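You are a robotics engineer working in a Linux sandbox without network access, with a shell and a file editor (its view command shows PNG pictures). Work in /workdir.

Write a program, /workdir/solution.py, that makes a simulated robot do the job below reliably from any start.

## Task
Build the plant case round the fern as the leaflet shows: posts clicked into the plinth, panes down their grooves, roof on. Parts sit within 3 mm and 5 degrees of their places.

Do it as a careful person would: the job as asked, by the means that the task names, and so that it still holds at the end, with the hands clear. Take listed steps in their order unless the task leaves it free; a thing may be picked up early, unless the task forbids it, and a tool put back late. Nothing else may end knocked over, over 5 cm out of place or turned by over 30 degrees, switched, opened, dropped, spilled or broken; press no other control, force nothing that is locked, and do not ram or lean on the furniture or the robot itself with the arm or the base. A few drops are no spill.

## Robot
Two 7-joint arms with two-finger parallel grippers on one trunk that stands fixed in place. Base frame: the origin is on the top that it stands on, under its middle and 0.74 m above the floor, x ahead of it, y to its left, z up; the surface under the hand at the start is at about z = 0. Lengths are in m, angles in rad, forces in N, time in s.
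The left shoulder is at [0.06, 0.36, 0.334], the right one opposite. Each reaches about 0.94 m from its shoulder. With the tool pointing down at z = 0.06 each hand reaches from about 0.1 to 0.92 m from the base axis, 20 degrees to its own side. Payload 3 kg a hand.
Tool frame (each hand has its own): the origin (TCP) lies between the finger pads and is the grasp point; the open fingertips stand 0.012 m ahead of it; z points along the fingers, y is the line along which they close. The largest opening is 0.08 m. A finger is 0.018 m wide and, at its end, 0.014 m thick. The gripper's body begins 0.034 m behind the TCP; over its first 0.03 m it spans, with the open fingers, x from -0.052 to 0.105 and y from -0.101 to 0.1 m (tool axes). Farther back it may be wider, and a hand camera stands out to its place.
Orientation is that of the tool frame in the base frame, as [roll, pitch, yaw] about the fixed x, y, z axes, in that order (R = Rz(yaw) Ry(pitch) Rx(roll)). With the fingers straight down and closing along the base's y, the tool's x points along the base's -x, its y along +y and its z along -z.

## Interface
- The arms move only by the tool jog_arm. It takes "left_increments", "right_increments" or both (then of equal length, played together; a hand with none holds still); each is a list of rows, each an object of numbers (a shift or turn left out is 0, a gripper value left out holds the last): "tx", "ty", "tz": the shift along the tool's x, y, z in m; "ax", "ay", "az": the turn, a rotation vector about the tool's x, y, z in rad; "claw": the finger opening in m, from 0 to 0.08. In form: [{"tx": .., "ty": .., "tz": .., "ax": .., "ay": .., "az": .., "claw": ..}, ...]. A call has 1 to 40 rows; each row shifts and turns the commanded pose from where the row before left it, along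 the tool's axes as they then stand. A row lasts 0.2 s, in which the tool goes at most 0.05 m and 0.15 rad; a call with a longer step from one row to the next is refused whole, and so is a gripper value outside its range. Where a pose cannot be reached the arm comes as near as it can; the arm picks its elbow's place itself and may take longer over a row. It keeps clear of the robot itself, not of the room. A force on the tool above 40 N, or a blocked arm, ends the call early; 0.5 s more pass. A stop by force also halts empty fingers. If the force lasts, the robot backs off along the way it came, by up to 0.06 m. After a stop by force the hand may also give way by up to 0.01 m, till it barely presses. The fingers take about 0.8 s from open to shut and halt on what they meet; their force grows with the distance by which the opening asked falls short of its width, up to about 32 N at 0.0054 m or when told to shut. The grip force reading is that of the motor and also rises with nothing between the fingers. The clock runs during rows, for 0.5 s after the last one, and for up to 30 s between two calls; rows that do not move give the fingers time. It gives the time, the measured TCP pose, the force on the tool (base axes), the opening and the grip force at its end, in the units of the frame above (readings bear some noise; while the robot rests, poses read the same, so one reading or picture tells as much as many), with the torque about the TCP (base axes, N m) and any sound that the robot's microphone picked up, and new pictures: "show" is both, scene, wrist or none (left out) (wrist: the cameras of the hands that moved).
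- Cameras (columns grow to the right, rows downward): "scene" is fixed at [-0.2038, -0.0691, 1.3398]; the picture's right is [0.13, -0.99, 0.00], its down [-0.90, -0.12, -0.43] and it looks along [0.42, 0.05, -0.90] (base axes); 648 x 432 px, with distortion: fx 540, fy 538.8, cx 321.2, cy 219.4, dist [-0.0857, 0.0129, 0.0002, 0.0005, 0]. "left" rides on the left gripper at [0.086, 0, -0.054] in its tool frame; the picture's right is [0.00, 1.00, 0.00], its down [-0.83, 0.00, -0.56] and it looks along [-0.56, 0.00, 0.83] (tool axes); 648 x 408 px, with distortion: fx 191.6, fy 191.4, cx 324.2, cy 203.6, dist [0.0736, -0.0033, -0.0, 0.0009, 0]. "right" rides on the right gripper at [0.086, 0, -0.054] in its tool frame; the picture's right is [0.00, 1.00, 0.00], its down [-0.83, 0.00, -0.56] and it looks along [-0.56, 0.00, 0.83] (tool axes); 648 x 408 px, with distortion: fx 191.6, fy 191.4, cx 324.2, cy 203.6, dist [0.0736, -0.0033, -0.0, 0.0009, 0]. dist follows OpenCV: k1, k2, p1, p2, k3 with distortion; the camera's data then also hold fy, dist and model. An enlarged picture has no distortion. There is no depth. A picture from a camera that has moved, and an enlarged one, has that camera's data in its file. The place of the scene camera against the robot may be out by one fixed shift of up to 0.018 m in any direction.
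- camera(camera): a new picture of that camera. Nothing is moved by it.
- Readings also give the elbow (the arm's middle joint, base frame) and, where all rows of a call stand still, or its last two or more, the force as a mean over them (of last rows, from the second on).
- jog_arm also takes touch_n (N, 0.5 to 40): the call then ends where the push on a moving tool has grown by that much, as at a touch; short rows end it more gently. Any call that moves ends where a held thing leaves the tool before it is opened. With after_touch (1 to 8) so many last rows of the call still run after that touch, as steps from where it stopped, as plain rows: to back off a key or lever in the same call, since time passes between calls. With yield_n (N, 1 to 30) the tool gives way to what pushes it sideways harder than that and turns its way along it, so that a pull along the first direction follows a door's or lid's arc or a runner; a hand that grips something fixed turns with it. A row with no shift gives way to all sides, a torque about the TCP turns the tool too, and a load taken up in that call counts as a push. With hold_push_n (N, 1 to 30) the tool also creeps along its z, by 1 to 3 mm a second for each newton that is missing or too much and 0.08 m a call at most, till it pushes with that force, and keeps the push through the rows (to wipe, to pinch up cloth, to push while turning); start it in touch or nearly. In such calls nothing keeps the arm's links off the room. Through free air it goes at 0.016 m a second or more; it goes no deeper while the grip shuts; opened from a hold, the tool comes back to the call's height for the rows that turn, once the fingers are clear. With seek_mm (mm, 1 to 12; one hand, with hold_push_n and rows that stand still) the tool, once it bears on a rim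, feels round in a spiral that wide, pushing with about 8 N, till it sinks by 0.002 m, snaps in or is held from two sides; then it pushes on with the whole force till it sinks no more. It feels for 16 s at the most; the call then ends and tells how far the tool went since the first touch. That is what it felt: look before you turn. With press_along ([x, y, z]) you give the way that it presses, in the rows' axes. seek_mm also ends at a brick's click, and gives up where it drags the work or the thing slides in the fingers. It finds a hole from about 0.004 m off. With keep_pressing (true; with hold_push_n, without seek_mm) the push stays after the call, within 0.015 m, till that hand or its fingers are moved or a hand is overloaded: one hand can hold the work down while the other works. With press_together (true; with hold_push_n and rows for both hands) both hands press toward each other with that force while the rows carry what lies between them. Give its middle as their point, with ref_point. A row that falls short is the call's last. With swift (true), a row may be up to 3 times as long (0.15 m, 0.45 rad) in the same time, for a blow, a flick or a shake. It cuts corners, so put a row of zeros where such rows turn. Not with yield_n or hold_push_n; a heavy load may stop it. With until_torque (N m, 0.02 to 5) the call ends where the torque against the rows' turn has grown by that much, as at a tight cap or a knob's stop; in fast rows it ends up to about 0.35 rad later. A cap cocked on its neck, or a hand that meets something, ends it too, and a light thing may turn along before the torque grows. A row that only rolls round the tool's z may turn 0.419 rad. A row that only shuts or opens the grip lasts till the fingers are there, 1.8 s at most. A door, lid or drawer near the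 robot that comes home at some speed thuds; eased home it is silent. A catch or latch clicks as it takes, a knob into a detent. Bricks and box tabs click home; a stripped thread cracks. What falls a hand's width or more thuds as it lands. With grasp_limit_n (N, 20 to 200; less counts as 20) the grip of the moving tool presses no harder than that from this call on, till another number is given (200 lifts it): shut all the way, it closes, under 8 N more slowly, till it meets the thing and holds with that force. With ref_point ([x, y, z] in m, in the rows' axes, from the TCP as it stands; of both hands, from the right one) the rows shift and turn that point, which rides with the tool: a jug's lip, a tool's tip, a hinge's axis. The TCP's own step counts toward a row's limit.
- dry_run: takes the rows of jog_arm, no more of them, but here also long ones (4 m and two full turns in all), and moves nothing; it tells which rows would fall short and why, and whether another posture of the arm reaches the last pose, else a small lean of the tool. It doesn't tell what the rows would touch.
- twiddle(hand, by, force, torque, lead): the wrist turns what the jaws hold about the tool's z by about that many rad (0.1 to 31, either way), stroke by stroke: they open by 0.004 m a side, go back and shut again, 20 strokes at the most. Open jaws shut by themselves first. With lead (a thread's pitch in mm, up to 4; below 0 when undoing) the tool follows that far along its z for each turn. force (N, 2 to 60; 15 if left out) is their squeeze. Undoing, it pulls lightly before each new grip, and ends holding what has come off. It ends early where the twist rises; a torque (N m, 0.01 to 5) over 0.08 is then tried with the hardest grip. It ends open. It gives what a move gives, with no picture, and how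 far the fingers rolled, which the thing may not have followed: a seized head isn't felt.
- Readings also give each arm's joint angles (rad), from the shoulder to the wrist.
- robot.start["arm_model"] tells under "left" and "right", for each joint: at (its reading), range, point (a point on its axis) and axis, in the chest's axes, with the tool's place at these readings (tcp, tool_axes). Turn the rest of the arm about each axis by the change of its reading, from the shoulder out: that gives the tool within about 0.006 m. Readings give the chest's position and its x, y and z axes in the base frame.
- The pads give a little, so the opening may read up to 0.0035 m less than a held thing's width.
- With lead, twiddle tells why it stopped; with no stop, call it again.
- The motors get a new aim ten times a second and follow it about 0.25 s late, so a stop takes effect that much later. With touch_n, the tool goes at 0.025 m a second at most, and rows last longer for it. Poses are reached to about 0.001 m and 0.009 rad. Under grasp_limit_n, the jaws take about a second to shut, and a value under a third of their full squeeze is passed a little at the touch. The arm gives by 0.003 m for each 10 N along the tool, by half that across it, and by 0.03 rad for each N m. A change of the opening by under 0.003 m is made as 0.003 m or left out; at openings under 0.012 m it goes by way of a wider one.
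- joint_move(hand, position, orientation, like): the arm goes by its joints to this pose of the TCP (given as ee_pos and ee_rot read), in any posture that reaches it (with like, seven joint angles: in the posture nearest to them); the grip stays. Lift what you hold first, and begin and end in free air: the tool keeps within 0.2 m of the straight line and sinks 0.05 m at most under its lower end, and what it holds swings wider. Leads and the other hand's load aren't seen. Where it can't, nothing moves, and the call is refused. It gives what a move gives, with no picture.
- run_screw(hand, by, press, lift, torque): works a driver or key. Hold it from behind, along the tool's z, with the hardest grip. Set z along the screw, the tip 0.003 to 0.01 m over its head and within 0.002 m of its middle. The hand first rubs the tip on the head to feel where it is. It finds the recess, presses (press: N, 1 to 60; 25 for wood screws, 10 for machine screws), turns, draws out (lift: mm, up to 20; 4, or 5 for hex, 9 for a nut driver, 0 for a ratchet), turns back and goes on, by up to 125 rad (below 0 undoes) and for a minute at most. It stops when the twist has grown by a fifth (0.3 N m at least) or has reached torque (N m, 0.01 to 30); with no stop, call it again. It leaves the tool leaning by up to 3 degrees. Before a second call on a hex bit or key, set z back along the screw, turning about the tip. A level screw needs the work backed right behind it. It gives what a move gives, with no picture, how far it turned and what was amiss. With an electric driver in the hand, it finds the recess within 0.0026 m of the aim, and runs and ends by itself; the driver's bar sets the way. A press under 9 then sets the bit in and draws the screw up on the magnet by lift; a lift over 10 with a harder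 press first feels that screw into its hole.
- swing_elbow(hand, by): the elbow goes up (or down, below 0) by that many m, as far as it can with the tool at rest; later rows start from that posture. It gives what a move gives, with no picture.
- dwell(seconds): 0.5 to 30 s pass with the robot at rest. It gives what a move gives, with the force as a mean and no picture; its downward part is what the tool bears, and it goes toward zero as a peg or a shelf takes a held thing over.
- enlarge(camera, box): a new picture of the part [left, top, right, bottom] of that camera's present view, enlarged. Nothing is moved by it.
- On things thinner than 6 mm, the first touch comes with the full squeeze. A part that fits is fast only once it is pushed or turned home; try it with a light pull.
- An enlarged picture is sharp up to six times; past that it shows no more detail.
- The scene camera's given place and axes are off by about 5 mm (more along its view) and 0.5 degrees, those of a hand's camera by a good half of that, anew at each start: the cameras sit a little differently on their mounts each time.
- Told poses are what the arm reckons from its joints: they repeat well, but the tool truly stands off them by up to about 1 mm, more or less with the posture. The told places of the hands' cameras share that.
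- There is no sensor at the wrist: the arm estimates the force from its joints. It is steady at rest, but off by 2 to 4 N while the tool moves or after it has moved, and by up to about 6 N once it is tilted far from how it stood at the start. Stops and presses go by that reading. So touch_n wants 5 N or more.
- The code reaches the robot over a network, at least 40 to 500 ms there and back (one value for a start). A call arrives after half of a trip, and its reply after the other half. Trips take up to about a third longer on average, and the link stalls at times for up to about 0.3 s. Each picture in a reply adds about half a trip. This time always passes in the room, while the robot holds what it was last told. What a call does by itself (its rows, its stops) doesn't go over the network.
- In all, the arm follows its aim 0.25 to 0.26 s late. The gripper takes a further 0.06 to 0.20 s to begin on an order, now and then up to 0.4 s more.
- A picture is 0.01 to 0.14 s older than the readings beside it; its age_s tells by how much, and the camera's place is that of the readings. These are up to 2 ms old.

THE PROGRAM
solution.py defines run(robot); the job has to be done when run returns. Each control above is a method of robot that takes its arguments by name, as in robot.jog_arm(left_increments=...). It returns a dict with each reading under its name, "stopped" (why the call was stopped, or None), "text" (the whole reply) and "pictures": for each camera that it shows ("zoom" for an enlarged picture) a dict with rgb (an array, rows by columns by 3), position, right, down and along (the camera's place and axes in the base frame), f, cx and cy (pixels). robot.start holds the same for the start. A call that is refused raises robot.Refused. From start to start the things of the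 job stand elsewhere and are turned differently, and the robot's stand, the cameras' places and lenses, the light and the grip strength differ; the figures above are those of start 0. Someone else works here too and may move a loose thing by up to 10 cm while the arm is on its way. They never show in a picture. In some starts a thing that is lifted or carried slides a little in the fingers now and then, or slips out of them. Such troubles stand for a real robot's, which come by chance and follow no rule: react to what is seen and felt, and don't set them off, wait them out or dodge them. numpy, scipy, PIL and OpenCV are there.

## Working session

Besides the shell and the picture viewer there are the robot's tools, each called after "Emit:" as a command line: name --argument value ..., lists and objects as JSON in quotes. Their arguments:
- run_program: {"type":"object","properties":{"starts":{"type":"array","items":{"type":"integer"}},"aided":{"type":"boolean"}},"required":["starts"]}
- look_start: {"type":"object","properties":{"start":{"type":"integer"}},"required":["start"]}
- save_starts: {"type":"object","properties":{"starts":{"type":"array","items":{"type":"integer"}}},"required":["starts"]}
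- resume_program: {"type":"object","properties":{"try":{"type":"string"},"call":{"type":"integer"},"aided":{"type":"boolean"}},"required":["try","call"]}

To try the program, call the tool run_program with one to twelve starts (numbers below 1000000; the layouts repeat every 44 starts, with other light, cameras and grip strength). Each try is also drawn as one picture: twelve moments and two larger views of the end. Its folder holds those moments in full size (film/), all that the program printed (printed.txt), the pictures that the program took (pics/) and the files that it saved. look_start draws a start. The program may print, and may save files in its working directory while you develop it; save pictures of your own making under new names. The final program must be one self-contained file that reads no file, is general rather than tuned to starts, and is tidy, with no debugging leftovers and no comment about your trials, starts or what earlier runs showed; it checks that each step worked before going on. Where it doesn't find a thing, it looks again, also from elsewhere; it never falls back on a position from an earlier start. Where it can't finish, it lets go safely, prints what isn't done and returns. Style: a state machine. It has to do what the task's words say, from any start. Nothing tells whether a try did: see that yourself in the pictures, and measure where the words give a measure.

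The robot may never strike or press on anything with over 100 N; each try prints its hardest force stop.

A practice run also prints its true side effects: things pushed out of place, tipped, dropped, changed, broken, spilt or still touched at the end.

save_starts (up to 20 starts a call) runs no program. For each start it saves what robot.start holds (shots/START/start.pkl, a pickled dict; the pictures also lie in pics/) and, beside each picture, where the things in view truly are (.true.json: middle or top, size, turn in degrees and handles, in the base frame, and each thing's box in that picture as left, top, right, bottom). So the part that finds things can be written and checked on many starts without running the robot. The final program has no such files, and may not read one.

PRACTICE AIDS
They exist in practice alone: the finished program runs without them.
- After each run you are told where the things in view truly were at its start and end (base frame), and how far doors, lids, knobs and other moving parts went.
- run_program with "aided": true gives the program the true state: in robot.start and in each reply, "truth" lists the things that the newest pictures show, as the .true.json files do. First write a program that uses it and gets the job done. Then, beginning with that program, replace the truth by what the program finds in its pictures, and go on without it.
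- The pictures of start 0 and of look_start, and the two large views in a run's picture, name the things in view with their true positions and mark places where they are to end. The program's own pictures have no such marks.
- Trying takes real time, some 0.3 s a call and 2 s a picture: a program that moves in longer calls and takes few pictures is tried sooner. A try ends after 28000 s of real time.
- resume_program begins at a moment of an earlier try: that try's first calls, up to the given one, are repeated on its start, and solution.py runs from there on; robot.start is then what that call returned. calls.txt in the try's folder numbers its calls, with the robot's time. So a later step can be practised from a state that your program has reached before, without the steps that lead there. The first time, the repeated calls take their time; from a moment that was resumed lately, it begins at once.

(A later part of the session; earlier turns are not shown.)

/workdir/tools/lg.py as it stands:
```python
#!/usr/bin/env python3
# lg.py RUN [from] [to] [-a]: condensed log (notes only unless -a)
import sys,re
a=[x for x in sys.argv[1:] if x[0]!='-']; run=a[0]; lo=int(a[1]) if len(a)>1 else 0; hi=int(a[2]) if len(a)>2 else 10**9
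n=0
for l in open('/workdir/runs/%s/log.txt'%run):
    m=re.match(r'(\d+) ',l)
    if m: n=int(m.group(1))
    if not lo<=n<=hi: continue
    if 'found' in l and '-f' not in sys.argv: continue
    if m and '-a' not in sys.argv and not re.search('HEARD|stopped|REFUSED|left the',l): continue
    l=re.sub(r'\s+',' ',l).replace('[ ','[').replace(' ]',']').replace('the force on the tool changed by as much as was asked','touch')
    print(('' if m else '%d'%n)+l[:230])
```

Emit:
run_program --starts '[0,1,4,20,24,28,41,2,3,6,7,43]' --aided true

```text
start 0: the program ran to its end; ended at 283 s after 157 calls; force stops 0; side effects: none; picture: runs/024_start0/film.png
truly, at the start (base frame, m): slate plinth middle [0.354, -0.064, 0.015], turned -98.0 degrees; potted button fern middle [0.302, -0.24, 0.06], turned -35.0 degrees; long pane middle [0.489, -0.375, 0.075], turned -90.0 degrees; short pane middle [0.324, -0.375, 0.075], turned -90.0 degrees; short pane middle [0.379, -0.375, 0.075], turned -90.0 degrees; long pane middle [0.434, -0.375, 0.075], turned -90.0 degrees; hipped roof middle [0.471, 0.279, 0.047], turned -99.0 degrees; corner post middle [0.247, 0.35, 0.087], turned -93.0 degrees; corner post middle [0.243, 0.28, 0.087], turned -93.0 degrees; corner post middle [0.239, 0.21, 0.087], turned -93.0 degrees; corner post middle [0.235, 0.14, 0.087], turned -93.0 degrees; case leaflet middle [0.64, -0.07, 0.133], turned -90.0 degrees; potted snake plant middle [0.652, 0.485, 0.289], turned 90.0 degrees; right case parts board middle [0.37, -0.375, 0.019], turned -90.0 degrees; left case parts board middle [0.346, 0.239, 0.014], turned -93.0 degrees; yellow cloth middle [0.447, 0.548, 0.025], its own corners [[0.515, 0.613, 0.001],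 [0.461, 0.528, 0.001], [0.366, 0.416, 0.001], [0.409, 0.641, 0.004]], 25% lying open
truly, at the end (base frame, m): slate plinth middle [0.387, -0.376, 0.086], turned -93.0 degrees; potted button fern middle [0.359, -0.09, 0.027], turned 174.0 degrees; long pane middle [0.479, -0.39, 0.074], turned -92.0 degrees; short pane middle [0.314, -0.394, 0.074], turned -92.0 degrees; short pane middle [0.367, -0.415, 0.074], turned -92.0 degrees; long pane middle [0.424, -0.38, 0.074], turned -92.0 degrees; hipped roof middle [0.471, 0.279, 0.047], turned -99.0 degrees; corner post middle [0.247, 0.35, 0.087], turned -93.0 degrees; corner post middle [0.243, 0.28, 0.087], turned -93.0 degrees; corner post middle [0.239, 0.21, 0.087], turned -93.0 degrees; corner post middle [0.318, -0.292, 0.138], turned -93.0 degrees
line_up: the case is not where it was seen
survey: the left arm was stopped on its way
survey: the plinth is not to be seen
survey: the plinth is not to be seen
survey: the plinth is not to be seen
survey: the plinth is not to be seen
not done: post, post, post, post, long pane, long pane, short pane, short pane, roof
t 282.9 calls 157 cpu 52

start 1: the program ran to its end; ended at 553 s after 348 calls; force stops 0; side effects: none; picture: runs/024_start1/film.png
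truly, at the start (base frame, m): slate plinth middle [0.385, -0.036, 0.015], turned 32.0 degrees; potted button fern middle [0.14, -0.202, 0.027], turned -103.0 degrees; long pane middle [0.489, -0.325, 0.075], turned -90.0 degrees; short pane middle [0.324, -0.325, 0.075], turned -90.0 degrees; short pane middle [0.379, -0.325, 0.075], turned -90.0 degrees; long pane middle [0.434, -0.325, 0.075], turned -90.0 degrees; hipped roof middle [0.407, 0.324, 0.047], turned -18.0 degrees; corner post middle [0.258, 0.394, 0.087], turned -95.0 degrees; corner post middle [0.252, 0.324, 0.087], turned -95.0 degrees; corner post middle [0.247, 0.254, 0.087], turned -95.0 degrees; corner post middle [0.241, 0.184, 0.087], turned -95.0 degrees; case leaflet middle [0.64, -0.02, 0.133], turned -90.0 degrees; right case parts board middle [0.37, -0.325, 0.019], turned -90.0 degrees; potted snake plant middle [0.652, 0.535, 0.289], turned 90.0 degrees; left case parts board middle [0.354, 0.281, 0.014], turned -95.0 degrees
truly, at the end (base frame, m): slate plinth middle [0.385, -0.037, 0.015], turned 32.0 degrees; potted button fern middle [0.387, -0.037, 0.073], turned 29.0 degrees; long pane middle [0.418, -0.088, 0.088], turned -148.0 degrees; short pane middle [0.453, 0.006, 0.088], turned -57.0 degrees; short pane middle [0.318, -0.08, 0.088], turned -58.0 degrees; long pane middle [0.352, 0.014, 0.088], turned 32.0 degrees; hipped roof middle [0.385, -0.038, 0.188], turned -148.0 degrees; corner post middle [0.35, -0.131, 0.082], turned -148.0 degrees; corner post middle [0.286, -0.029, 0.082], turned -148.0 degrees; corner post middle [0.485, -0.045, 0.082], turned -58.0 degrees; corner post middle [0.421, 0.056, 0.082], turned -147.0 degrees
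the case is built
t 552.9 calls 348 cpu 108

start 4: the program ran to its end; ended at 571 s after 382 calls; force stops 0; side effects: none; picture: runs/024_start4/film.png
truly, at the start (base frame, m): slate plinth middle [0.361, 0.068, 0.015], turned -86.0 degrees; potted button fern middle [0.214, -0.196, 0.06], turned 16.0 degrees; long pane middle [0.489, -0.225, 0.075], turned -90.0 degrees; short pane middle [0.324, -0.225, 0.075], turned -90.0 degrees; short pane middle [0.379, -0.225, 0.075], turned -90.0 degrees; long pane middle [0.434, -0.225, 0.075], turned -90.0 degrees; hipped roof middle [0.396, 0.32, 0.047], turned -97.0 degrees; corner post middle [0.257, 0.505, 0.087], turned -89.0 degrees; corner post middle [0.258, 0.435, 0.087], turned -89.0 degrees; corner post middle [0.259, 0.365, 0.087], turned -89.0 degrees; corner post middle [0.26, 0.295, 0.087], turned -89.0 degrees; case leaflet middle [0.64, 0.08, 0.133], turned -90.0 degrees; potted snake plant middle [0.652, 0.635, 0.289], turned 90.0 degrees; left case parts board middle [0.363, 0.402, 0.014], turned -89.0 degrees; yellow cloth middle [0.447, 0.698, 0.025], its own corners [[0.515, 0.763, 0.001], [0.461, 0.678, 0.001], [0.366, 0.566, 0.001], [0.409, 0.791, 0.004]], 25% lying open; right case parts board middle [0.37, -0.225, 0.019], turned -90.0 degrees
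truly, at the end (base frame, m): slate plinth middle [0.361, 0.068, 0.015], turned -86.0 degrees; potted button fern middle [0.361, 0.066, 0.073], turned 50.0 degrees; long pane middle [0.301, 0.064, 0.088], turned -86.0 degrees; short pane middle [0.367, -0.012, 0.088], turned 4.0 degrees; short pane middle [0.356, 0.147, 0.088], turned 4.0 degrees; long pane middle [0.421, 0.073, 0.088], turned -86.0 degrees; hipped roof middle [0.361, 0.068, 0.188], turned -86.0 degrees; corner post middle [0.426, -0.008, 0.082], turned -176.0 degrees; corner post middle [0.306, -0.016, 0.082], turned 95.0 degrees; corner post middle [0.295, 0.144, 0.082], turned -85.0 degrees; corner post middle [0.415, 0.152, 0.082], turned -176.0 degrees
approach: no short pane is to be seen
the case is built
t 571.1 calls 382 cpu 101

start 20: the program ran to its end; ended at 512 s after 312 calls; force stops 0; side effects: none; picture: runs/024_start20/film.png
truly, at the start (base frame, m): slate plinth middle [0.298, -0.08, 0.015], turned 31.0 degrees; long pane middle [0.489, -0.375, 0.075], turned -90.0 degrees; short pane middle [0.324, -0.375, 0.075], turned -90.0 degrees; short pane middle [0.379, -0.375, 0.075], turned -90.0 degrees; long pane middle [0.434, -0.375, 0.075], turned -90.0 degrees; hipped roof middle [0.473, 0.273, 0.047], turned -169.0 degrees; corner post middle [0.243, 0.358, 0.087], turned -88.0 degrees; corner post middle [0.245, 0.288, 0.087], turned -88.0 degrees; corner post middle [0.247, 0.218, 0.087], turned -88.0 degrees; corner post middle [0.249, 0.148, 0.087], turned -88.0 degrees; case leaflet middle [0.64, -0.07, 0.133], turned -90.0 degrees; right case parts board middle [0.37, -0.375, 0.019], turned -90.0 degrees; left case parts board middle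 [0.351, 0.256, 0.014], turned -88.0 degrees; potted snake plant middle [0.652, 0.485, 0.289], turned 90.0 degrees
truly, at the end (base frame, m): slate plinth middle [0.298, -0.08, 0.015], turned 30.0 degrees; potted button fern middle [0.299, -0.081, 0.073], turned -78.0 degrees; long pane middle [0.269, -0.028, 0.088], turned 30.0 degrees; short pane middle [0.368, -0.04, 0.088], turned -60.0 degrees; short pane middle [0.228, -0.12, 0.088], turned -60.0 degrees; long pane middle [0.328, -0.133, 0.088], turned 29.0 degrees; hipped roof middle [0.299, -0.08, 0.188], turned -150.0 degrees; corner post middle [0.259, -0.172, 0.082], turned -150.0 degrees; corner post middle [0.199, -0.068, 0.082], turned 30.0 degrees; corner post middle [0.398, -0.093, 0.082], turned -61.0 degrees; corner post middle [0.338, 0.011, 0.082], turned -151.0 degrees
the case is built
t 511.7 calls 312 cpu 82

start 24: the program ran to its end; ended at 280 s after 127 calls; force stops 0; side effects: none; picture: runs/024_start24/film.png
truly, at the start (base frame, m): slate plinth middle [0.367, -0.039, 0.015], turned -86.0 degrees; potted button fern middle [0.066, -0.172, 0.051], turned -71.0 degrees; long pane middle [0.439, -0.325, 0.075], turned -90.0 degrees; short pane middle [0.274, -0.325, 0.075], turned -90.0 degrees; short pane middle [0.329, -0.325, 0.075], turned -90.0 degrees; long pane middle [0.384, -0.325, 0.075], turned -90.0 degrees; hipped roof middle [0.424, 0.323, 0.047], turned 146.0 degrees; corner post middle [0.215, 0.39, 0.087], turned -90.0 degrees; corner post middle [0.215, 0.32, 0.087], turned -90.0 degrees; corner post middle [0.215, 0.25, 0.087], turned -90.0 degrees; corner post middle [0.215, 0.18, 0.087], turned -90.0 degrees; potted snake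 plant middle [0.602, 0.535, 0.289], turned 90.0 degrees; case leaflet middle [0.59, -0.02, 0.133], turned -90.0 degrees; right case parts board middle [0.32, -0.325, 0.019], turned -90.0 degrees; left case parts board middle [0.32, 0.285, 0.014], turned -90.0 degrees; yellow cloth middle [0.397, 0.598, 0.025], its own corners [[0.465, 0.663, 0.001], [0.411, 0.578, 0.001], [0.316, 0.466, 0.001], [0.359, 0.691, 0.004]], 25% lying open
truly, at the end (base frame, m): slate plinth middle [0.367, -0.039, 0.015], turned -86.0 degrees; potted button fern middle [-0.005, -0.155, 0.051], turned -65.0 degrees; long pane middle [0.439, -0.325, 0.075], turned -90.0 degrees; short pane middle [0.274, -0.325, 0.075], turned -90.0 degrees; short pane middle [0.329, -0.325, 0.075], turned -90.0 degrees; long pane middle [0.384, -0.325, 0.075], turned -90.0 degrees; hipped roof middle [0.424, 0.323, 0.047], turned 146.0 degrees; corner post middle [0.215, 0.39, 0.087], turned -90.0 degrees; corner post middle [0.215, 0.32, 0.087], turned -90.0 degrees; corner post middle [0.215, 0.25, 0.087], turned -90.0 degrees; corner post middle [0.215, 0.18, 0.087], turned -90.0 degrees
sight: the fern is not where it was seen
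approach: the right arm has no free way
approach: the right arm has no free way
approach: the right arm has no free way
approach: the right arm has no free way
approach: the right arm has no free way
not done: fern, post, post, post, post, long pane, long pane, short pane, short pane, roof
t 280.4 calls 127 cpu 114

start 28: the program ran to its end; ended at 487 s after 295 calls; force stops 0; side effects: none; picture: runs/024_start28/film.png
truly, at the start (base frame, m): slate plinth middle [0.381, 0.049, 0.015], turned -168.0 degrees; long pane middle [0.488, -0.275, 0.075], turned -90.0 degrees; short pane middle [0.323, -0.275, 0.075], turned -90.0 degrees; short pane middle [0.378, -0.275, 0.075], turned -90.0 degrees; long pane middle [0.433, -0.275, 0.075], turned -90.0 degrees; hipped roof middle [0.428, 0.259, 0.047], turned 180.0 degrees; corner post middle [0.265, 0.44, 0.087], turned -90.0 degrees; corner post middle [0.265, 0.37, 0.087], turned -90.0 degrees; corner post middle [0.265, 0.3, 0.087], turned -90.0 degrees; corner post middle [0.265, 0.23, 0.087], turned -90.0 degrees; case leaflet middle [0.645, 0.02, 0.133], turned -90.0 degrees; left case parts board middle [0.37, 0.335, 0.014], turned -90.0 degrees; potted snake plant middle [0.653, 0.585, 0.289], turned 90.0 degrees; right case parts board middle [0.37, -0.275, 0.019], turned -90.0 degrees
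truly, at the end (base frame, m): slate plinth middle [0.381, 0.048, 0.015], turned -169.0 degrees; potted button fern middle [0.381, 0.05, 0.073], turned -37.0 degrees; long pane middle [0.369, 0.107, 0.088], turned 11.0 degrees; short pane middle [0.46, 0.064, 0.088], turned -78.0 degrees; short pane middle [0.303, 0.032, 0.088], turned -79.0 degrees; long pane middle [0.393, -0.011, 0.088], turned 11.0 degrees; hipped roof middle [0.382, 0.049, 0.188], turned -168.0 degrees; corner post middle [0.315, -0.026, 0.082], turned -79.0 degrees; corner post middle [0.291, 0.091, 0.082], turned 11.0 degrees; corner post middle [0.472, 0.005, 0.082], turned 101.0 degrees; corner post middle [0.448, 0.123, 0.082], turned -79.0 degrees
the case is built
t 486.8 calls 295 cpu 81

start 41: the program did not end by itself; ended at 20 s after 16 calls; force stops 0; side effects: none; picture: runs/024_start41/film.png
truly, at the start (base frame, m): slate plinth middle [0.383, -0.048, 0.015], turned 163.0 degrees; potted button fern middle [0.224, -0.339, 0.06], turned 113.0 degrees; long pane middle [0.488, -0.375, 0.075], turned -90.0 degrees; short pane middle [0.323, -0.375, 0.075], turned -90.0 degrees; short pane middle [0.378, -0.375, 0.075], turned -90.0 degrees; long pane middle [0.433, -0.375, 0.075], turned -90.0 degrees; hipped roof middle [0.438, 0.291, 0.047], turned -75.0 degrees; corner post middle [0.254, 0.356, 0.087], turned -92.0 degrees; corner post middle [0.252, 0.286, 0.087], turned -92.0 degrees; corner post middle [0.249, 0.216, 0.087], turned -92.0 degrees; corner post middle [0.247, 0.146, 0.087], turned -92.0 degrees; case leaflet middle [0.64, -0.07, 0.133], turned -90.0 degrees; potted snake plant middle [0.653, 0.485, 0.289], turned 90.0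 degrees; right case parts board middle [0.37, -0.375, 0.019], turned -90.0 degrees; left case parts board middle [0.355, 0.247, 0.014], turned -92.0 degrees
truly, at the end (base frame, m): slate plinth middle [0.383, -0.048, 0.015], turned 163.0 degrees; potted button fern middle [0.224, -0.339, 0.06], turned 113.0 degrees; long pane middle [0.488, -0.375, 0.075], turned -90.0 degrees; short pane middle [0.323, -0.375, 0.075], turned -90.0 degrees; short pane middle [0.378, -0.375, 0.075], turned -90.0 degrees; long pane middle [0.433, -0.375, 0.075], turned -90.0 degrees; hipped roof middle [0.438, 0.291, 0.047], turned -75.0 degrees; corner post middle [0.254, 0.356, 0.087], turned -92.0 degrees; corner post middle [0.252, 0.286, 0.087], turned -92.0 degrees; corner post middle [0.249, 0.216, 0.087], turned -92.0 degrees; corner post middle [0.247, 0.146, 0.087], turned -92.0 degrees; case leaflet middle [0.64, -0.07, 0.133], turned -90.0 degrees

start 2: the program ran to its end; ended at 714 s after 481 calls; force stops 2, the hardest at 44 N; side effects: none; picture: runs/024_start2/film.png
truly, at the start (base frame, m): slate plinth middle [0.355, -0.043, 0.015], turned 179.0 degrees; potted button fern middle [0.234, -0.143, 0.027], turned 14.0 degrees; long pane middle [0.489, -0.375, 0.075], turned -90.0 degrees; short pane middle [0.324, -0.375, 0.075], turned -90.0 degrees; short pane middle [0.379, -0.375, 0.075], turned -90.0 degrees; long pane middle [0.434, -0.375, 0.075], turned -90.0 degrees; hipped roof middle [0.358, 0.301, 0.047], turned -89.0 degrees; corner post middle [0.239, 0.341, 0.087], turned -85.0 degrees; corner post middle [0.245, 0.271, 0.087], turned -85.0 degrees; corner post middle [0.252, 0.201, 0.087], turned -85.0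 degrees; corner post middle [0.258, 0.132, 0.087], turned -85.0 degrees; case leaflet middle [0.644, -0.074, 0.133], turned -89.0 degrees; potted snake plant middle [0.652, 0.485, 0.289], turned 90.0 degrees; right case parts board middle [0.37, -0.375, 0.019], turned -90.0 degrees; left case parts board middle [0.353, 0.246, 0.014], turned -85.0 degrees; yellow cloth middle [0.447, 0.548, 0.025], its own corners [[0.515, 0.613, 0.001], [0.461, 0.528, 0.001], [0.366, 0.416, 0.001], [0.409, 0.641, 0.004]], 25% lying open
truly, at the end (base frame, m): slate plinth middle [0.409, -0.134, 0.015], turned 173.0 degrees; potted button fern middle [0.408, -0.133, 0.073], turned 79.0 degrees; long pane middle [0.417, -0.074, 0.088], turned -6.0 degrees; short pane middle [0.488, -0.143, 0.088], turned -97.0 degrees; short pane middle [0.329, -0.125, 0.088], turned -97.0 degrees; long pane middle [0.402, -0.193, 0.088], turned -7.0 degrees; hipped roof middle [0.41, -0.133, 0.188], turned -7.0 degrees; corner post middle [0.323, -0.184, 0.082], turned 173.0 degrees; corner post middle [0.337, -0.065, 0.082], turned 173.0 degrees; corner post middle [0.482, -0.202, 0.082], turned -97.0 degrees; corner post middle [0.496, -0.083, 0.082], turned -96.0 degrees
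truly, parts that move: brown carton right top flap turns from 90 (shut) to 0 (open) degrees: -0 at the start, -0 to -0 on the way, -0 at the end
back_out: the post does not go in
survey: the right arm has no free posture for this
carry_over: the case is not where it was seen
the case is built
t 713.7 calls 481 cpu 127

start 3: the program ran to its end; ended at 570 s after 311 calls; force stops 0; side effects: none; picture: runs/024_start3/film.png
truly, at the start (base frame, m): slate plinth middle [0.302, -0.061, 0.015], turned -53.0 degrees; potted button fern middle [0.248, -0.253, 0.06], turned 179.0 degrees; long pane middle [0.488, -0.375, 0.075], turned -90.0 degrees; short pane middle [0.323, -0.375, 0.075], turned -90.0 degrees; short pane middle [0.378, -0.375, 0.075], turned -90.0 degrees; long pane middle [0.433, -0.375, 0.075], turned -90.0 degrees; hipped roof middle [0.416, 0.293, 0.047], turned -105.0 degrees; corner post middle [0.242, 0.349, 0.087], turned -88.0 degrees; corner post middle [0.244, 0.279, 0.087], turned -88.0 degrees; corner post middle [0.246, 0.21, 0.087], turned -88.0 degrees; corner post middle [0.248, 0.14, 0.087], turned -88.0 degrees; case leaflet middle [0.64, -0.07, 0.133], turned -90.0 degrees; left case parts board middle [0.35, 0.248, 0.014], turned -88.0 degrees; right case parts board middle [0.37, -0.375, 0.019], turned -90.0 degrees; potted snake plant middle [0.653, 0.485, 0.289], turned 90.0 degrees
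truly, at the end (base frame, m): slate plinth middle [0.301, -0.061, 0.015], turned -53.0 degrees; potted button fern middle [0.302, -0.061, 0.073], turned 112.0 degrees; long pane middle [0.35, -0.024, 0.088], turned -53.0 degrees; short pane middle [0.349, -0.124, 0.088], turned -142.0 degrees; short pane middle [0.252, 0.003, 0.088], turned -143.0 degrees; long pane middle [0.254, -0.098, 0.088], turned -53.0 degrees; hipped roof middle [0.301, -0.061, 0.188], turned -53.0 degrees; corner post middle [0.302, -0.161, 0.082], turned 128.0 degrees; corner post middle [0.205, -0.033, 0.082], turned 37.0 degrees; corner post middle [0.397, -0.088, 0.082], turned -143.0 degrees; corner post middle [0.3, 0.039, 0.082], turned -143.0 degrees
carry_over: the case is not where it was seen
the case is built
t 570.0 calls 311 cpu 81

start 6: the program ran to its end; ended at 571 s after 353 calls; force stops 0; side effects: none; picture: runs/024_start6/film.png
truly, at the start (base frame, m): slate plinth middle [0.394, -0.068, 0.015], turned 173.0 degrees; potted button fern middle [0.158, -0.23, 0.027], turned 75.0 degrees; long pane middle [0.489, -0.375, 0.075], turned -90.0 degrees; short pane middle [0.324, -0.375, 0.075], turned -90.0 degrees; short pane middle [0.379, -0.375, 0.075], turned -90.0 degrees; long pane middle [0.434, -0.375, 0.075], turned -90.0 degrees; hipped roof middle [0.378, 0.175, 0.047], turned 169.0 degrees; corner post middle [0.238, 0.338, 0.087], turned -87.0 degrees; corner post middle [0.241, 0.269, 0.087], turned -87.0 degrees; corner post middle [0.244, 0.199, 0.087], turned -87.0 degrees; corner post middle [0.248, 0.129, 0.087], turned -87.0 degrees; case leaflet middle [0.648, -0.089, 0.133], turned -90.0 degrees; left case parts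 board middle [0.348, 0.238, 0.014], turned -87.0 degrees; potted snake plant middle [0.652, 0.485, 0.289], turned 90.0 degrees; right case parts board middle [0.37, -0.375, 0.019], turned -90.0 degrees
truly, at the end (base frame, m): slate plinth middle [0.393, -0.069, 0.015], turned 172.0 degrees; potted button fern middle [0.394, -0.068, 0.073], turned 56.0 degrees; long pane middle [0.402, -0.01, 0.088], turned -8.0 degrees; short pane middle [0.474, -0.079, 0.088], turned -98.0 degrees; short pane middle [0.314, -0.057, 0.088], turned -98.0 degrees; long pane middle [0.386, -0.128, 0.088], turned -8.0 degrees; hipped roof middle [0.393, -0.069, 0.188], turned 172.0 degrees; corner post middle [0.306, -0.117, 0.082], turned 172.0 degrees; corner post middle [0.322, 0.002, 0.082], turned 173.0 degrees; corner post middle [0.465, -0.139, 0.082], turned -98.0 degrees; corner post middle [0.481, -0.02, 0.082], turned -98.0 degrees
the case is built
t 571.4 calls 353 cpu 107

start 7: the program ran to its end; ended at 257 s after 143 calls; force stops 0; side effects: none; picture: runs/024_start7/film.png
truly, at the start (base frame, m): slate plinth middle [0.389, -0.081, 0.015], turned 163.0 degrees; potted button fern middle [0.152, -0.202, 0.027], turned -90.0 degrees; long pane middle [0.488, -0.375, 0.075], turned -90.0 degrees; short pane middle [0.323, -0.375, 0.075], turned -90.0 degrees; short pane middle [0.378, -0.375, 0.075], turned -90.0 degrees; long pane middle [0.433, -0.375, 0.075], turned -90.0 degrees; hipped roof middle [0.394, 0.287, 0.047], turned 1.0 degrees; corner post middle [0.251, 0.348, 0.087], turned -93.0 degrees; corner post middle [0.247, 0.278, 0.087], turned -93.0 degrees; corner post middle [0.243, 0.208, 0.087], turned -93.0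 degrees; corner post middle [0.24, 0.138, 0.087], turned -93.0 degrees; potted snake plant middle [0.653, 0.485, 0.289], turned 90.0 degrees; case leaflet middle [0.64, -0.07, 0.133], turned -90.0 degrees; right case parts board middle [0.37, -0.375, 0.019], turned -90.0 degrees; left case parts board middle [0.35, 0.238, 0.014], turned -93.0 degrees; yellow cloth middle [0.448, 0.548, 0.025], its own corners [[0.516, 0.612, 0.001], [0.461, 0.528, 0.001], [0.366, 0.416, 0.001], [0.409, 0.641, 0.004]], 25% lying open
truly, at the end (base frame, m): slate plinth middle [0.164, 0.118, 0.035], turned 176.0 degrees; potted button fern middle [0.251, -0.38, 0.036], turned -125.0 degrees; long pane middle [0.489, -0.375, 0.075], turned -90.0 degrees; short pane middle [0.323, -0.375, 0.075], turned -90.0 degrees; short pane middle [0.378, -0.375, 0.075], turned -90.0 degrees; long pane middle [0.434, -0.375, 0.075], turned -90.0 degrees; hipped roof middle [0.394, 0.287, 0.047], turned 1.0 degrees; corner post middle [0.251, 0.348, 0.087], turned -93.0 degrees; corner post middle [0.247, 0.278, 0.087], turned -93.0 degrees; corner post middle [0.155, 0.215, 0.022], turned 74.0 degrees; corner post middle [0.239, 0.16, 0.119], turned -93.0 degrees
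line_up: the case is not where it was seen
survey: the plinth is not to be seen
survey: the plinth is not to be seen
survey: the plinth is not to be seen
survey: the plinth is not to be seen
survey: the plinth is not to be seen
not done: post, post, post, post, long pane, long pane, short pane, short pane, roof
t 257.2 calls 143 cpu 68

start 43: the program ran to its end; ended at 635 s after 328 calls; force stops 0; side effects: none; picture: runs/024_start43/film.png
truly, at the start (base frame, m): slate plinth middle [0.316, -0.065, 0.015], turned 161.0 degrees; potted button fern middle [0.12, -0.234, 0.027], turned 95.0 degrees; long pane middle [0.488, -0.375, 0.075], turned -90.0 degrees; short pane middle [0.323, -0.375, 0.075], turned -90.0 degrees; short pane middle [0.378, -0.375, 0.075], turned -90.0 degrees; long pane middle [0.433, -0.375, 0.075], turned -90.0 degrees; hipped roof middle [0.391, 0.33, 0.047], turned -5.0 degrees; corner post middle [0.248, 0.348, 0.087], turned -91.0 degrees; corner post middle [0.247, 0.278, 0.087], turned -91.0 degrees; corner post middle [0.246, 0.208, 0.087], turned -91.0 degrees; corner post middle [0.245, 0.138, 0.087], turned -91.0 degrees; potted snake plant middle [0.653, 0.485, 0.289], turned 90.0 degrees; case leaflet middle [0.641, 0.025, 0.133], turned -89.0 degrees; right case parts board middle [0.37, -0.375, 0.019], turned -90.0 degrees; left case parts board middle [0.352, 0.242, 0.014], turned -91.0 degrees
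truly, at the end (base frame, m): slate plinth middle [0.316, -0.066, 0.015], turned 161.0 degrees; potted button fern middle [0.317, -0.066, 0.073], turned 180.0 degrees; long pane middle [0.336, -0.009, 0.088], turned -19.0 degrees; short pane middle [0.392, -0.093, 0.088], turned -109.0 degrees; short pane middle [0.24, -0.04, 0.088], turned -109.0 degrees; long pane middle [0.297, -0.122, 0.088], turned -19.0 degrees; hipped roof middle [0.316, -0.065, 0.188], turned -19.0 degrees; corner post middle [0.221, -0.096, 0.082], turned 161.0 degrees; corner post middle [0.372, -0.148, 0.082], turned 71.0 degrees; corner post middle [0.26, 0.017, 0.082], turned -109.0 degrees; corner post middle [0.411, -0.035, 0.082], turned -109.0 degrees
the case is built
t 634.4 calls 328 cpu 101
```

```bash
cd /workdir; python3 tools/lg.py 024_start0 30 75 -a | cut -c1-210; cat runs/024_start41/printed.txt | tail -20
```

```text
30 survey jog left t 65.3 [0.3551, -0.0638, 0.1501] [-3.14, 0.003, -2.267] F [-0.5, -1.8, 2.4] o 0.0799 {'e': '0.0 0.7 0.1'} 
31 survey enlarge {'camera': 'left', 'box': [95, 0, 521, 268]} 
31 # calibrated left <case [353.8 -63.9 0.2] rot [0.08 -0.08 81.63] sup 0.64/110> [0.6 -0.4 3.8] rot [-0.19 0.03 0.01] 
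31 truth slate plinth [0.354, -0.064, 0.015] yaw -98.0 tilt 0 mine-true [-0.2 0.1 0.2] yaw 81.6 tilt 0.1 
31 truth hipped roof [0.471, 0.279, 0.047] yaw -99.0 tilt 0 mine-true [-2.1 1.8 -0.4] yaw 81.1 tilt 0.3 
31 truth hipped roof [0.471, 0.279, 0.047] yaw -99.0 tilt 0 mine-true [-81.9 179.7 2.9] yaw 81.7 tilt 0.6 
31 truth hipped roof [0.471, 0.279, 0.047] yaw -99.0 tilt 0 mine-true [-241.4 329.5 -1.2] yaw 161.2 tilt 0.3 
31 truth corner post [0.239, 0.21, 0.087] yaw -93.0 tilt 0 mine-true [-0.6 1.2 0.] yaw -1.9 tilt 0.2 
31 truth corner post [0.247, 0.35, 0.087] yaw -93.0 tilt 0 mine-true [-1. 0.5 0.6] yaw -1.3 tilt 0.1 
31 truth corner post [0.235, 0.14, 0.087] yaw -93.0 tilt 0 mine-true [-0.1 0.9 -0.] yaw -4.8 tilt 0.3 
31 truth corner post [0.243, 0.28, 0.087] yaw -93.0 tilt 0 mine-true [-1.1 0.7 -0.1] yaw -3.0 tilt 0.2 
31 truth corner post [0.247, 0.35, 0.087] yaw -93.0 tilt 0 mine-true [-15.7 180.7 -1.7] yaw -34.5 tilt 0.1 
31 truth corner post [0.235, 0.14, 0.087] yaw -93.0 tilt 0 mine-true [141.2 -468.3 -1.8] yaw 25.0 tilt 0.3 
31 truth long pane [0.489, -0.375, 0.075] yaw -90.0 tilt 1 mine-true [-0. 2.1 -1.4] yaw 90.1 tilt 0.7 
31 truth long pane [0.434, -0.375, 0.075] yaw -90.0 tilt 1 mine-true [0.2 1.8 -1.3] yaw 89.9 tilt 0.7 
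31 truth long pane [0.434, -0.375, 0.075] yaw -90.0 tilt 1 mine-true [-52.7 -17.6 -1.] yaw 92.7 tilt 0.8 
31 truth long pane [0.434, -0.375, 0.075] yaw -90.0 tilt 1 mine-true [-108.8 -11.2 -0.6] yaw 92.2 tilt 1.0 
31 truth long pane [0.434, -0.375, 0.075] yaw -90.0 tilt 1 mine-true [-110.6 20. -0.7] yaw 90.7 tilt 0.4 
31 truth long pane [0.434, -0.375, 0.075] yaw -90.0 tilt 1 mine-true [-58.2 22.5 -0.6] yaw 92.3 tilt 0.1 
31 truth short pane [0.379, -0.375, 0.075] yaw -90.0 tilt 1 mine-true [-0.4 2. -0.6] yaw 90.1 tilt 0.4 
31 truth short pane [0.324, -0.375, 0.075] yaw -90.0 tilt 1 mine-true [-0. 1.2 -0.5] yaw 90.1 tilt 0.7 
31 truth short pane [0.379, -0.375, 0.075] yaw -90.0 tilt 1 mine-true [54.5 -18.4 -1.] yaw 90.4 tilt 0.5 
31 truth short pane [0.379, -0.375, 0.075] yaw -90.0 tilt 1 mine-true [108.6 20.7 -0.6] yaw 88.0 tilt 0.2 
31 truth short pane [0.379, -0.375, 0.075] yaw -90.0 tilt 1 mine-true [50.7 21.5 0.1] yaw 83.5 tilt 0.0 
31 truth short pane [0.379, -0.375, 0.075] yaw -90.0 tilt 1 mine-true [109.4 -18.6 -1.2] yaw 90.5 tilt 0.4 
31 truth potted button fern [0.302, -0.24, 0.06] yaw -35.0 tilt 0 mine-true [2.4 -2.2 -4.7] yaw 0.0 tilt 0.3 
31 # plan fern right 3.3046 [0. 0. 42.] rot [180. -65. 180.] 
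32 approach jog right t 78.1 [0.3923, -0.3598, 0.7924] [-3.138, 0.641, -3.138] F [1.6, -0.7, 0.7] o 0.0741 {'e': '-0.1 -0.1 -0.1'} 
33 approach joi left t 81.0 [0.5401, 0.1048, 0.4949] [-2.855, 0.145, -2.702] F [2.8, -1.6, 2.0] o 0.0799 {'e': '-0.1 -0.4 0.4'} 
34 approach joi left t 84.0 [0.3933, 0.3597, 0.7925] [3.138, 0.642, 3.14] F [1.2, 0.5, 1.5] o 0.0799 {'e': '1.2 -0.5 -0.0'} 
35 approach joi right t 86.2 [0.4146, -0.0167, 0.5679] [-2.695, 0.276, -2.117] F [0.1, 0.1, 0.9] o 0.0741 {'e': '-0.8 0.2 -0.7'} 
36 approach joi right t 87.8 [0.3811, -0.0677, 0.2493] [-2.529, -0.565, -1.854] F [2.4, -1.3, -1.1] o 0.0741 {'e': '-0.6 0.4 -0.5'} 
37 approach joi right t 89.6 [0.2651, -0.2041, 0.0724] [-3.135, -1.135, -0.792] F [3.3, -1.8, -0.1] o 0.0741 {'e': '-0.9 -0.3 -0.1'} 
38 sight enlarge {'camera': 'right', 'box': [169, 95, 456, 275]} 
38 # sight <fern [302.5 -239.9 8.4] rot [0.22 0.02 135.] sup 0.55/0> 
38 truth potted button fern [0.302, -0.24, 0.06] yaw -35.0 tilt 0 mine-true [0.6 0.3 -1.1] yaw 135.0 tilt 0.2 
39 sight jog right t 91.3 [0.2641, -0.2013, 0.0757] [3.12, -1.134, -0.77] F [2.8, -2.5, 0.5] o 0.0741 {'touch_n': 10, 'e': '-0.1 -0.1 -0.0'} 
40 take jog right t 94.5 [0.3025, -0.2401, 0.05] [3.122, -1.134, -0.772] F [1.9, -1.0, 0.1] o 0.0741 {'touch_n': 8, 'e': '-0.1 -0.4 -0.4'} 
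41 take jog right t 96.3 [0.3024, -0.24, 0.05] [3.124, -1.133, -0.771] F [2.0, -1.2, -0.1] o 0.054 {'e': '-0.2 -0.3 -0.4'} 
42 take jog right t 97.9 [0.3021, -0.24, 0.0998] [3.122, -1.132, -0.771] F [3.1, -1.9, -2.1] o 0.054 {'e': '-0.5 -0.3 -0.6'} 
43 carry_over joi right t 101.5 [0.3535, -0.0641, 0.1141] [3.126, -1.135, -2.225] F [1.8, -0.7, -2.4] o 0.054 {'e': '-0.3 -0.1 -0.1'} 
44 carry_over enlarge {'camera': 'right', 'box': [63, 114, 530, 408]} 
44 # both <case [354.4 -63.5 0.1] rot [0. -0.01 81.77] sup 0.46/4> <fern held [-38.1 0. 17.7] rot [180. 65. 180.] sup 0.42/4> 
44 truth slate plinth [0.354, -0.064, 0.015] yaw -98.0 tilt 0 mine-true [0.4 0.5 0.1] yaw 81.8 tilt 0.0 
44 truth potted button fern [0.353, -0.064, 0.123] yaw -118.0 tilt 0 mine-true [0.5 -0.1 -0.4] yaw 51.7 tilt 0.4 
45 line_up jog right t 104.4 [0.3544, -0.0636, 0.0774] [3.129, -1.133, -2.225] F [2.1, -1.4, -3.4] o 0.054 {'touch_n': 12, 'e': '-0.3 0.1 -0.3'} 
46 line_up enlarge {'camera': 'right', 'box': [63, 111, 535, 408]} 
46 # both <case [354.8 -63.7 -0.7] rot [0.01 -0.01 81.71] sup 0.48/10> <fern held [-38.1 0. 17.7] rot [180. 65. 180.] sup 0.32/5> 
46 truth slate plinth [0.354, -0.064, 0.015] yaw -98.0 tilt 0 mine-true [0.8 0.3 -0.7] yaw 81.7 tilt 0.0 
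46 truth potted button fern [0.354, -0.063, 0.087] yaw -118.0 tilt 0 mine-true [0.4 -0.6 -1.1] yaw 51.9 tilt 0.3 
47 enter jog right t 106.0 [0.3545, -0.0644, 0.0749] [3.127, -1.135, -2.225] F [1.7, -0.7, -3.6] o 0.054 {'touch_n': 12, 'e': '-0.4 -0.5 -0.0'} 
48 enter jog right t 107.0 [0.3554, -0.0634, 0.075] [3.127, -1.133, -2.225] F [1.3, -0.5, -3.5] o 0.054 {'e': '-0.0 -0.0 0.1'} 
49 enter jog right t 108.0 [0.3554, -0.0634, 0.075] [3.127, -1.133, -2.225] F [1.4, -0.4, -3.5] o 0.054 {'e': '0.4 0.5 0.1'} 
50 enter jog right t 109.0 [0.3546, -0.0647, 0.0747] [3.127, -1.133, -2.225] F [1.3, -0.3, -3.7] o 0.054 {'e': '0.1 -0.2 -0.2'} 
50 # hover <fern held [-38.1 0. 17.7] rot [180. 65. 180.] sup 0.32/5> [-0.349 -0.7595 -0.2451] 
50 truth potted button fern [0.354, -0.064, 0.084] yaw -118.0 tilt 0 mine-true [0.6 -0.7 -0.8] yaw 51.8 tilt 0.4 
51 enter jog right t 111.4 [0.3549, -0.0645, 0.063] [3.128, -1.133, -2.224] F [0.8, -0.7, -1.6] o 0.054 {'touch_n': 6, 'e': '0.4 -0.0 1.8'} stopped in row 7 (right hand): touch 
51 # entered 0.0079 
51 # lowered -0.0003 
52 release jog right t 112.8 [0.3548, -0.0645, 0.063] [3.128, -1.133, -2.225] F [0.8, -0.5, -1.7] o 0.0741 {'e': '0.3 -0.0 0.0'} 
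53 release jog right t 114.3 [0.3886, -0.0221, 0.0886] [3.127, -1.133, -2.224] F [0.4, -1.4, -1.9] o 0.0741 {'e': '0.3 -0.2 0.2'} 
54 check enlarge {'camera': 'right', 'box': [89, 94, 587, 408]} 
55 check enlarge {'camera': 'right', 'box': [185, 102, 451, 269]} 
55 # check <case [354.7 -63.9 -0.6] rot [0.09 -0.04 81.6] sup 0.57/38> <fern [355.5 -63.7 21.8] rot [0.33 0.08 51.87] sup 0.69/51> [0.6 -0.5 0.5] rot [0.23 0.07 0.] 
55 truth slate plinth [0.354, -0.064, 0.015] yaw -98.0 tilt 0 mine-true [0.7 0.1 -0.6] yaw 81.6 tilt 0.1 
55 truth potted button fern [0.355, -0.064, 0.073] yaw -118.0 tilt 0 mine-true [0.8 0.2 -0.7] yaw 51.9 tilt 0.3 
55 # plan post right 0.7766 [0. 0. 126.] rot [180. 0. 180.] 
56 approach jog right t 119.8 [0.3884, -0.0221, 0.0884] [3.128, -1.132, -2.225] F [0.5, -1.6, -2.0] o 0.04 {'e': '0.1 -0.2 0.0'} 
57 approach joi right t 121.8 [0.4084, 0.0987, 0.1949] [3.092, -0.31, -2.063] F [0.1, -0.7, -1.4] o 0.04 {'e': '-1.0 0.3 0.6'} 
58 approach joi right t 123.6 [0.2341, 0.1409, 0.208] [-3.138, 0.007, -1.656] F [-0.7, 0.0, -0.2] o 0.04 {'e': '-0.8 0.3 0.0'} 
59 sight enlarge {'camera': 'right', 'box': [231, 130, 404, 239]} 
59 # sight <post [236. 141.1 12.6] rot [0.13 -0.48 88.05] sup 0.59/0> 
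59 truth corner post [0.235, 0.14, 0.087] yaw -93.0 tilt 0 mine-true [1.1 0.5 0.6] yaw 88.1 tilt 0.5 
60 sight jog right t 125.8 [0.2363, 0.1398, 0.2081] [3.14, 0.005, -1.602] F [-0.5, 0.2, -0.9] o 0.04 {'touch_n': 10, 'e': '0.1 -0.3 -0.5'} 
61 take jog right t 129.4 [0.2359, 0.1401, 0.1384] [3.14, 0.005, -1.602] F [0.2, 0.0, 0.2] o 0.04 {'touch_n': 8, 'e': '-0.3 0.0 -0.2'} 
62 take jog right t 130.8 [0.2359, 0.14, 0.1384] [3.14, 0.005, -1.602] F [0.1, 0.1, 0.4] o 0.0181 {'e': '-0.3 -0.1 -0.2'} 
63 take jog right t 132.6 [0.2359, 0.1394, 0.1882] [3.14, 0.003, -1.604] F [-1.2, 0.7, -1.3] o 0.0181 {'e': '-0.3 -0.7 -0.4'} 
64 carry_over joi right t 134.8 [0.4261, 0.0053, 0.3023] [3.138, 0.003, -1.721] F [0.3, -0.3, -1.2] o 0.0181 {'e': '0.1 -1.1 -0.0'} 
65 carry_over camera {'camera': 'right'} 
65 # both <case [354.9 -64.6 -0.5] rot [0.01 -0.01 81.8] sup 0.48/11> <post held [-3.2 -1.6 118.6] rot [179.58 1.36 179.67] sup 0.51/11> 
65 truth slate plinth [0.354, -0.064, 0.015] yaw -98.0 tilt 0 mine-true [0.9 -0.6 -0.5] yaw 81.8 tilt 0.0 
65 truth corner post [0.426, 0.005, 0.252] yaw -99.0 tilt 0 mine-true [1.2 1.6 6.6] yaw 81.7 tilt 1.5 
66 line_up jog right t 143.0 [0.4243, 0.0069, 0.1477] [3.134, -0.03, -1.719] F [-0.4, -1.0, 3.5] o 0.0181 {'touch_n': 12, 'e': '-0.4 0.8 1.5'} 
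67 line_up jog right t 144.0 [0.4244, 0.0069, 0.1477] [3.134, -0.028, -1.719] F [-0.4, -0.7, 3.5] o 0.0181 {'touch_n': 12, 'e': '-0.6 0.3 1.5'} 
68 line_up camera {'camera': 'right'} 
69 line_up enlarge {'camera': 'right', 'box': [264, 130, 372, 198]} 
69 # both <case [355.4 -64.8 0.4] rot [-0.01 0. 81.46] sup 0.59/22> <post held [0.9 -1. 118.5] rot [179.85 -0.36 179.68] sup 0.49/33> 
69 truth slate plinth [0.354, -0.064, 0.015] yaw -98.0 tilt 0 mine-true [1.4 -0.8 0.4] yaw 81.5 tilt 0.0 
69 truth corner post [0.423, 0.004, 0.097] yaw -98.0 tilt 2 mine-true [1.7 1.2 7.2] yaw 81.8 tilt 2.0 
70 line_up jog right t 147.1 [0.425, 0.0049, 0.1467] [-3.14, 0.012, -1.726] F [0.0, 0.3, -0.6] o 0.0181 {'touch_n': 12, 'e': '-0.6 -0.6 -0.2'} 
71 line_up jog right t 148.1 [0.4257, 0.0052, 0.147] [-3.138, 0.009, -1.723] F [-0.5, -0.3, -0.3] o 0.0181 {'touch_n': 12, 'e': '0.4 0.1 0.1'} 
72 line_up camera {'camera': 'right'} 
73 line_up enlarge {'camera': 'right', 'box': [265, 129, 373, 197]} 
73 # both <case [355.2 -64.8 0.6] rot [0. 0. 81.4] sup 0.58/25> <post held [-1.1 -0.7 117.4] rot [179.96 0.72 179.73] sup 0.46/33> 
73 truth slate plinth [0.354, -0.064, 0.015] yaw -98.0 tilt 0 mine-true [1.2 -0.8 0.6] yaw 81.4 tilt 0.0 
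73 truth corner post [0.426, 0.005, 0.096] yaw -99.0 tilt 0 mine-true [0.6 0.6 8.6] yaw 81.5 tilt 1.3 
74 line_up jog right t 151.4 [0.4265, 0.0066, 0.1473] [-3.142, -0.009, -1.723] F [-0.3, 1.6, 3.2] o 0.0181 {'touch_n': 12, 'e': '0.1 0.8 1.3'} 
75 line_up jog right t 152.5 [0.4264, 0.0064, 0.1473] [-3.142, -0.009, -1.723] F [-0.3, 1.6, 3.3] o 0.0181 {'touch_n': 12, 'e': '0.6 1.1 1.3'} 
```

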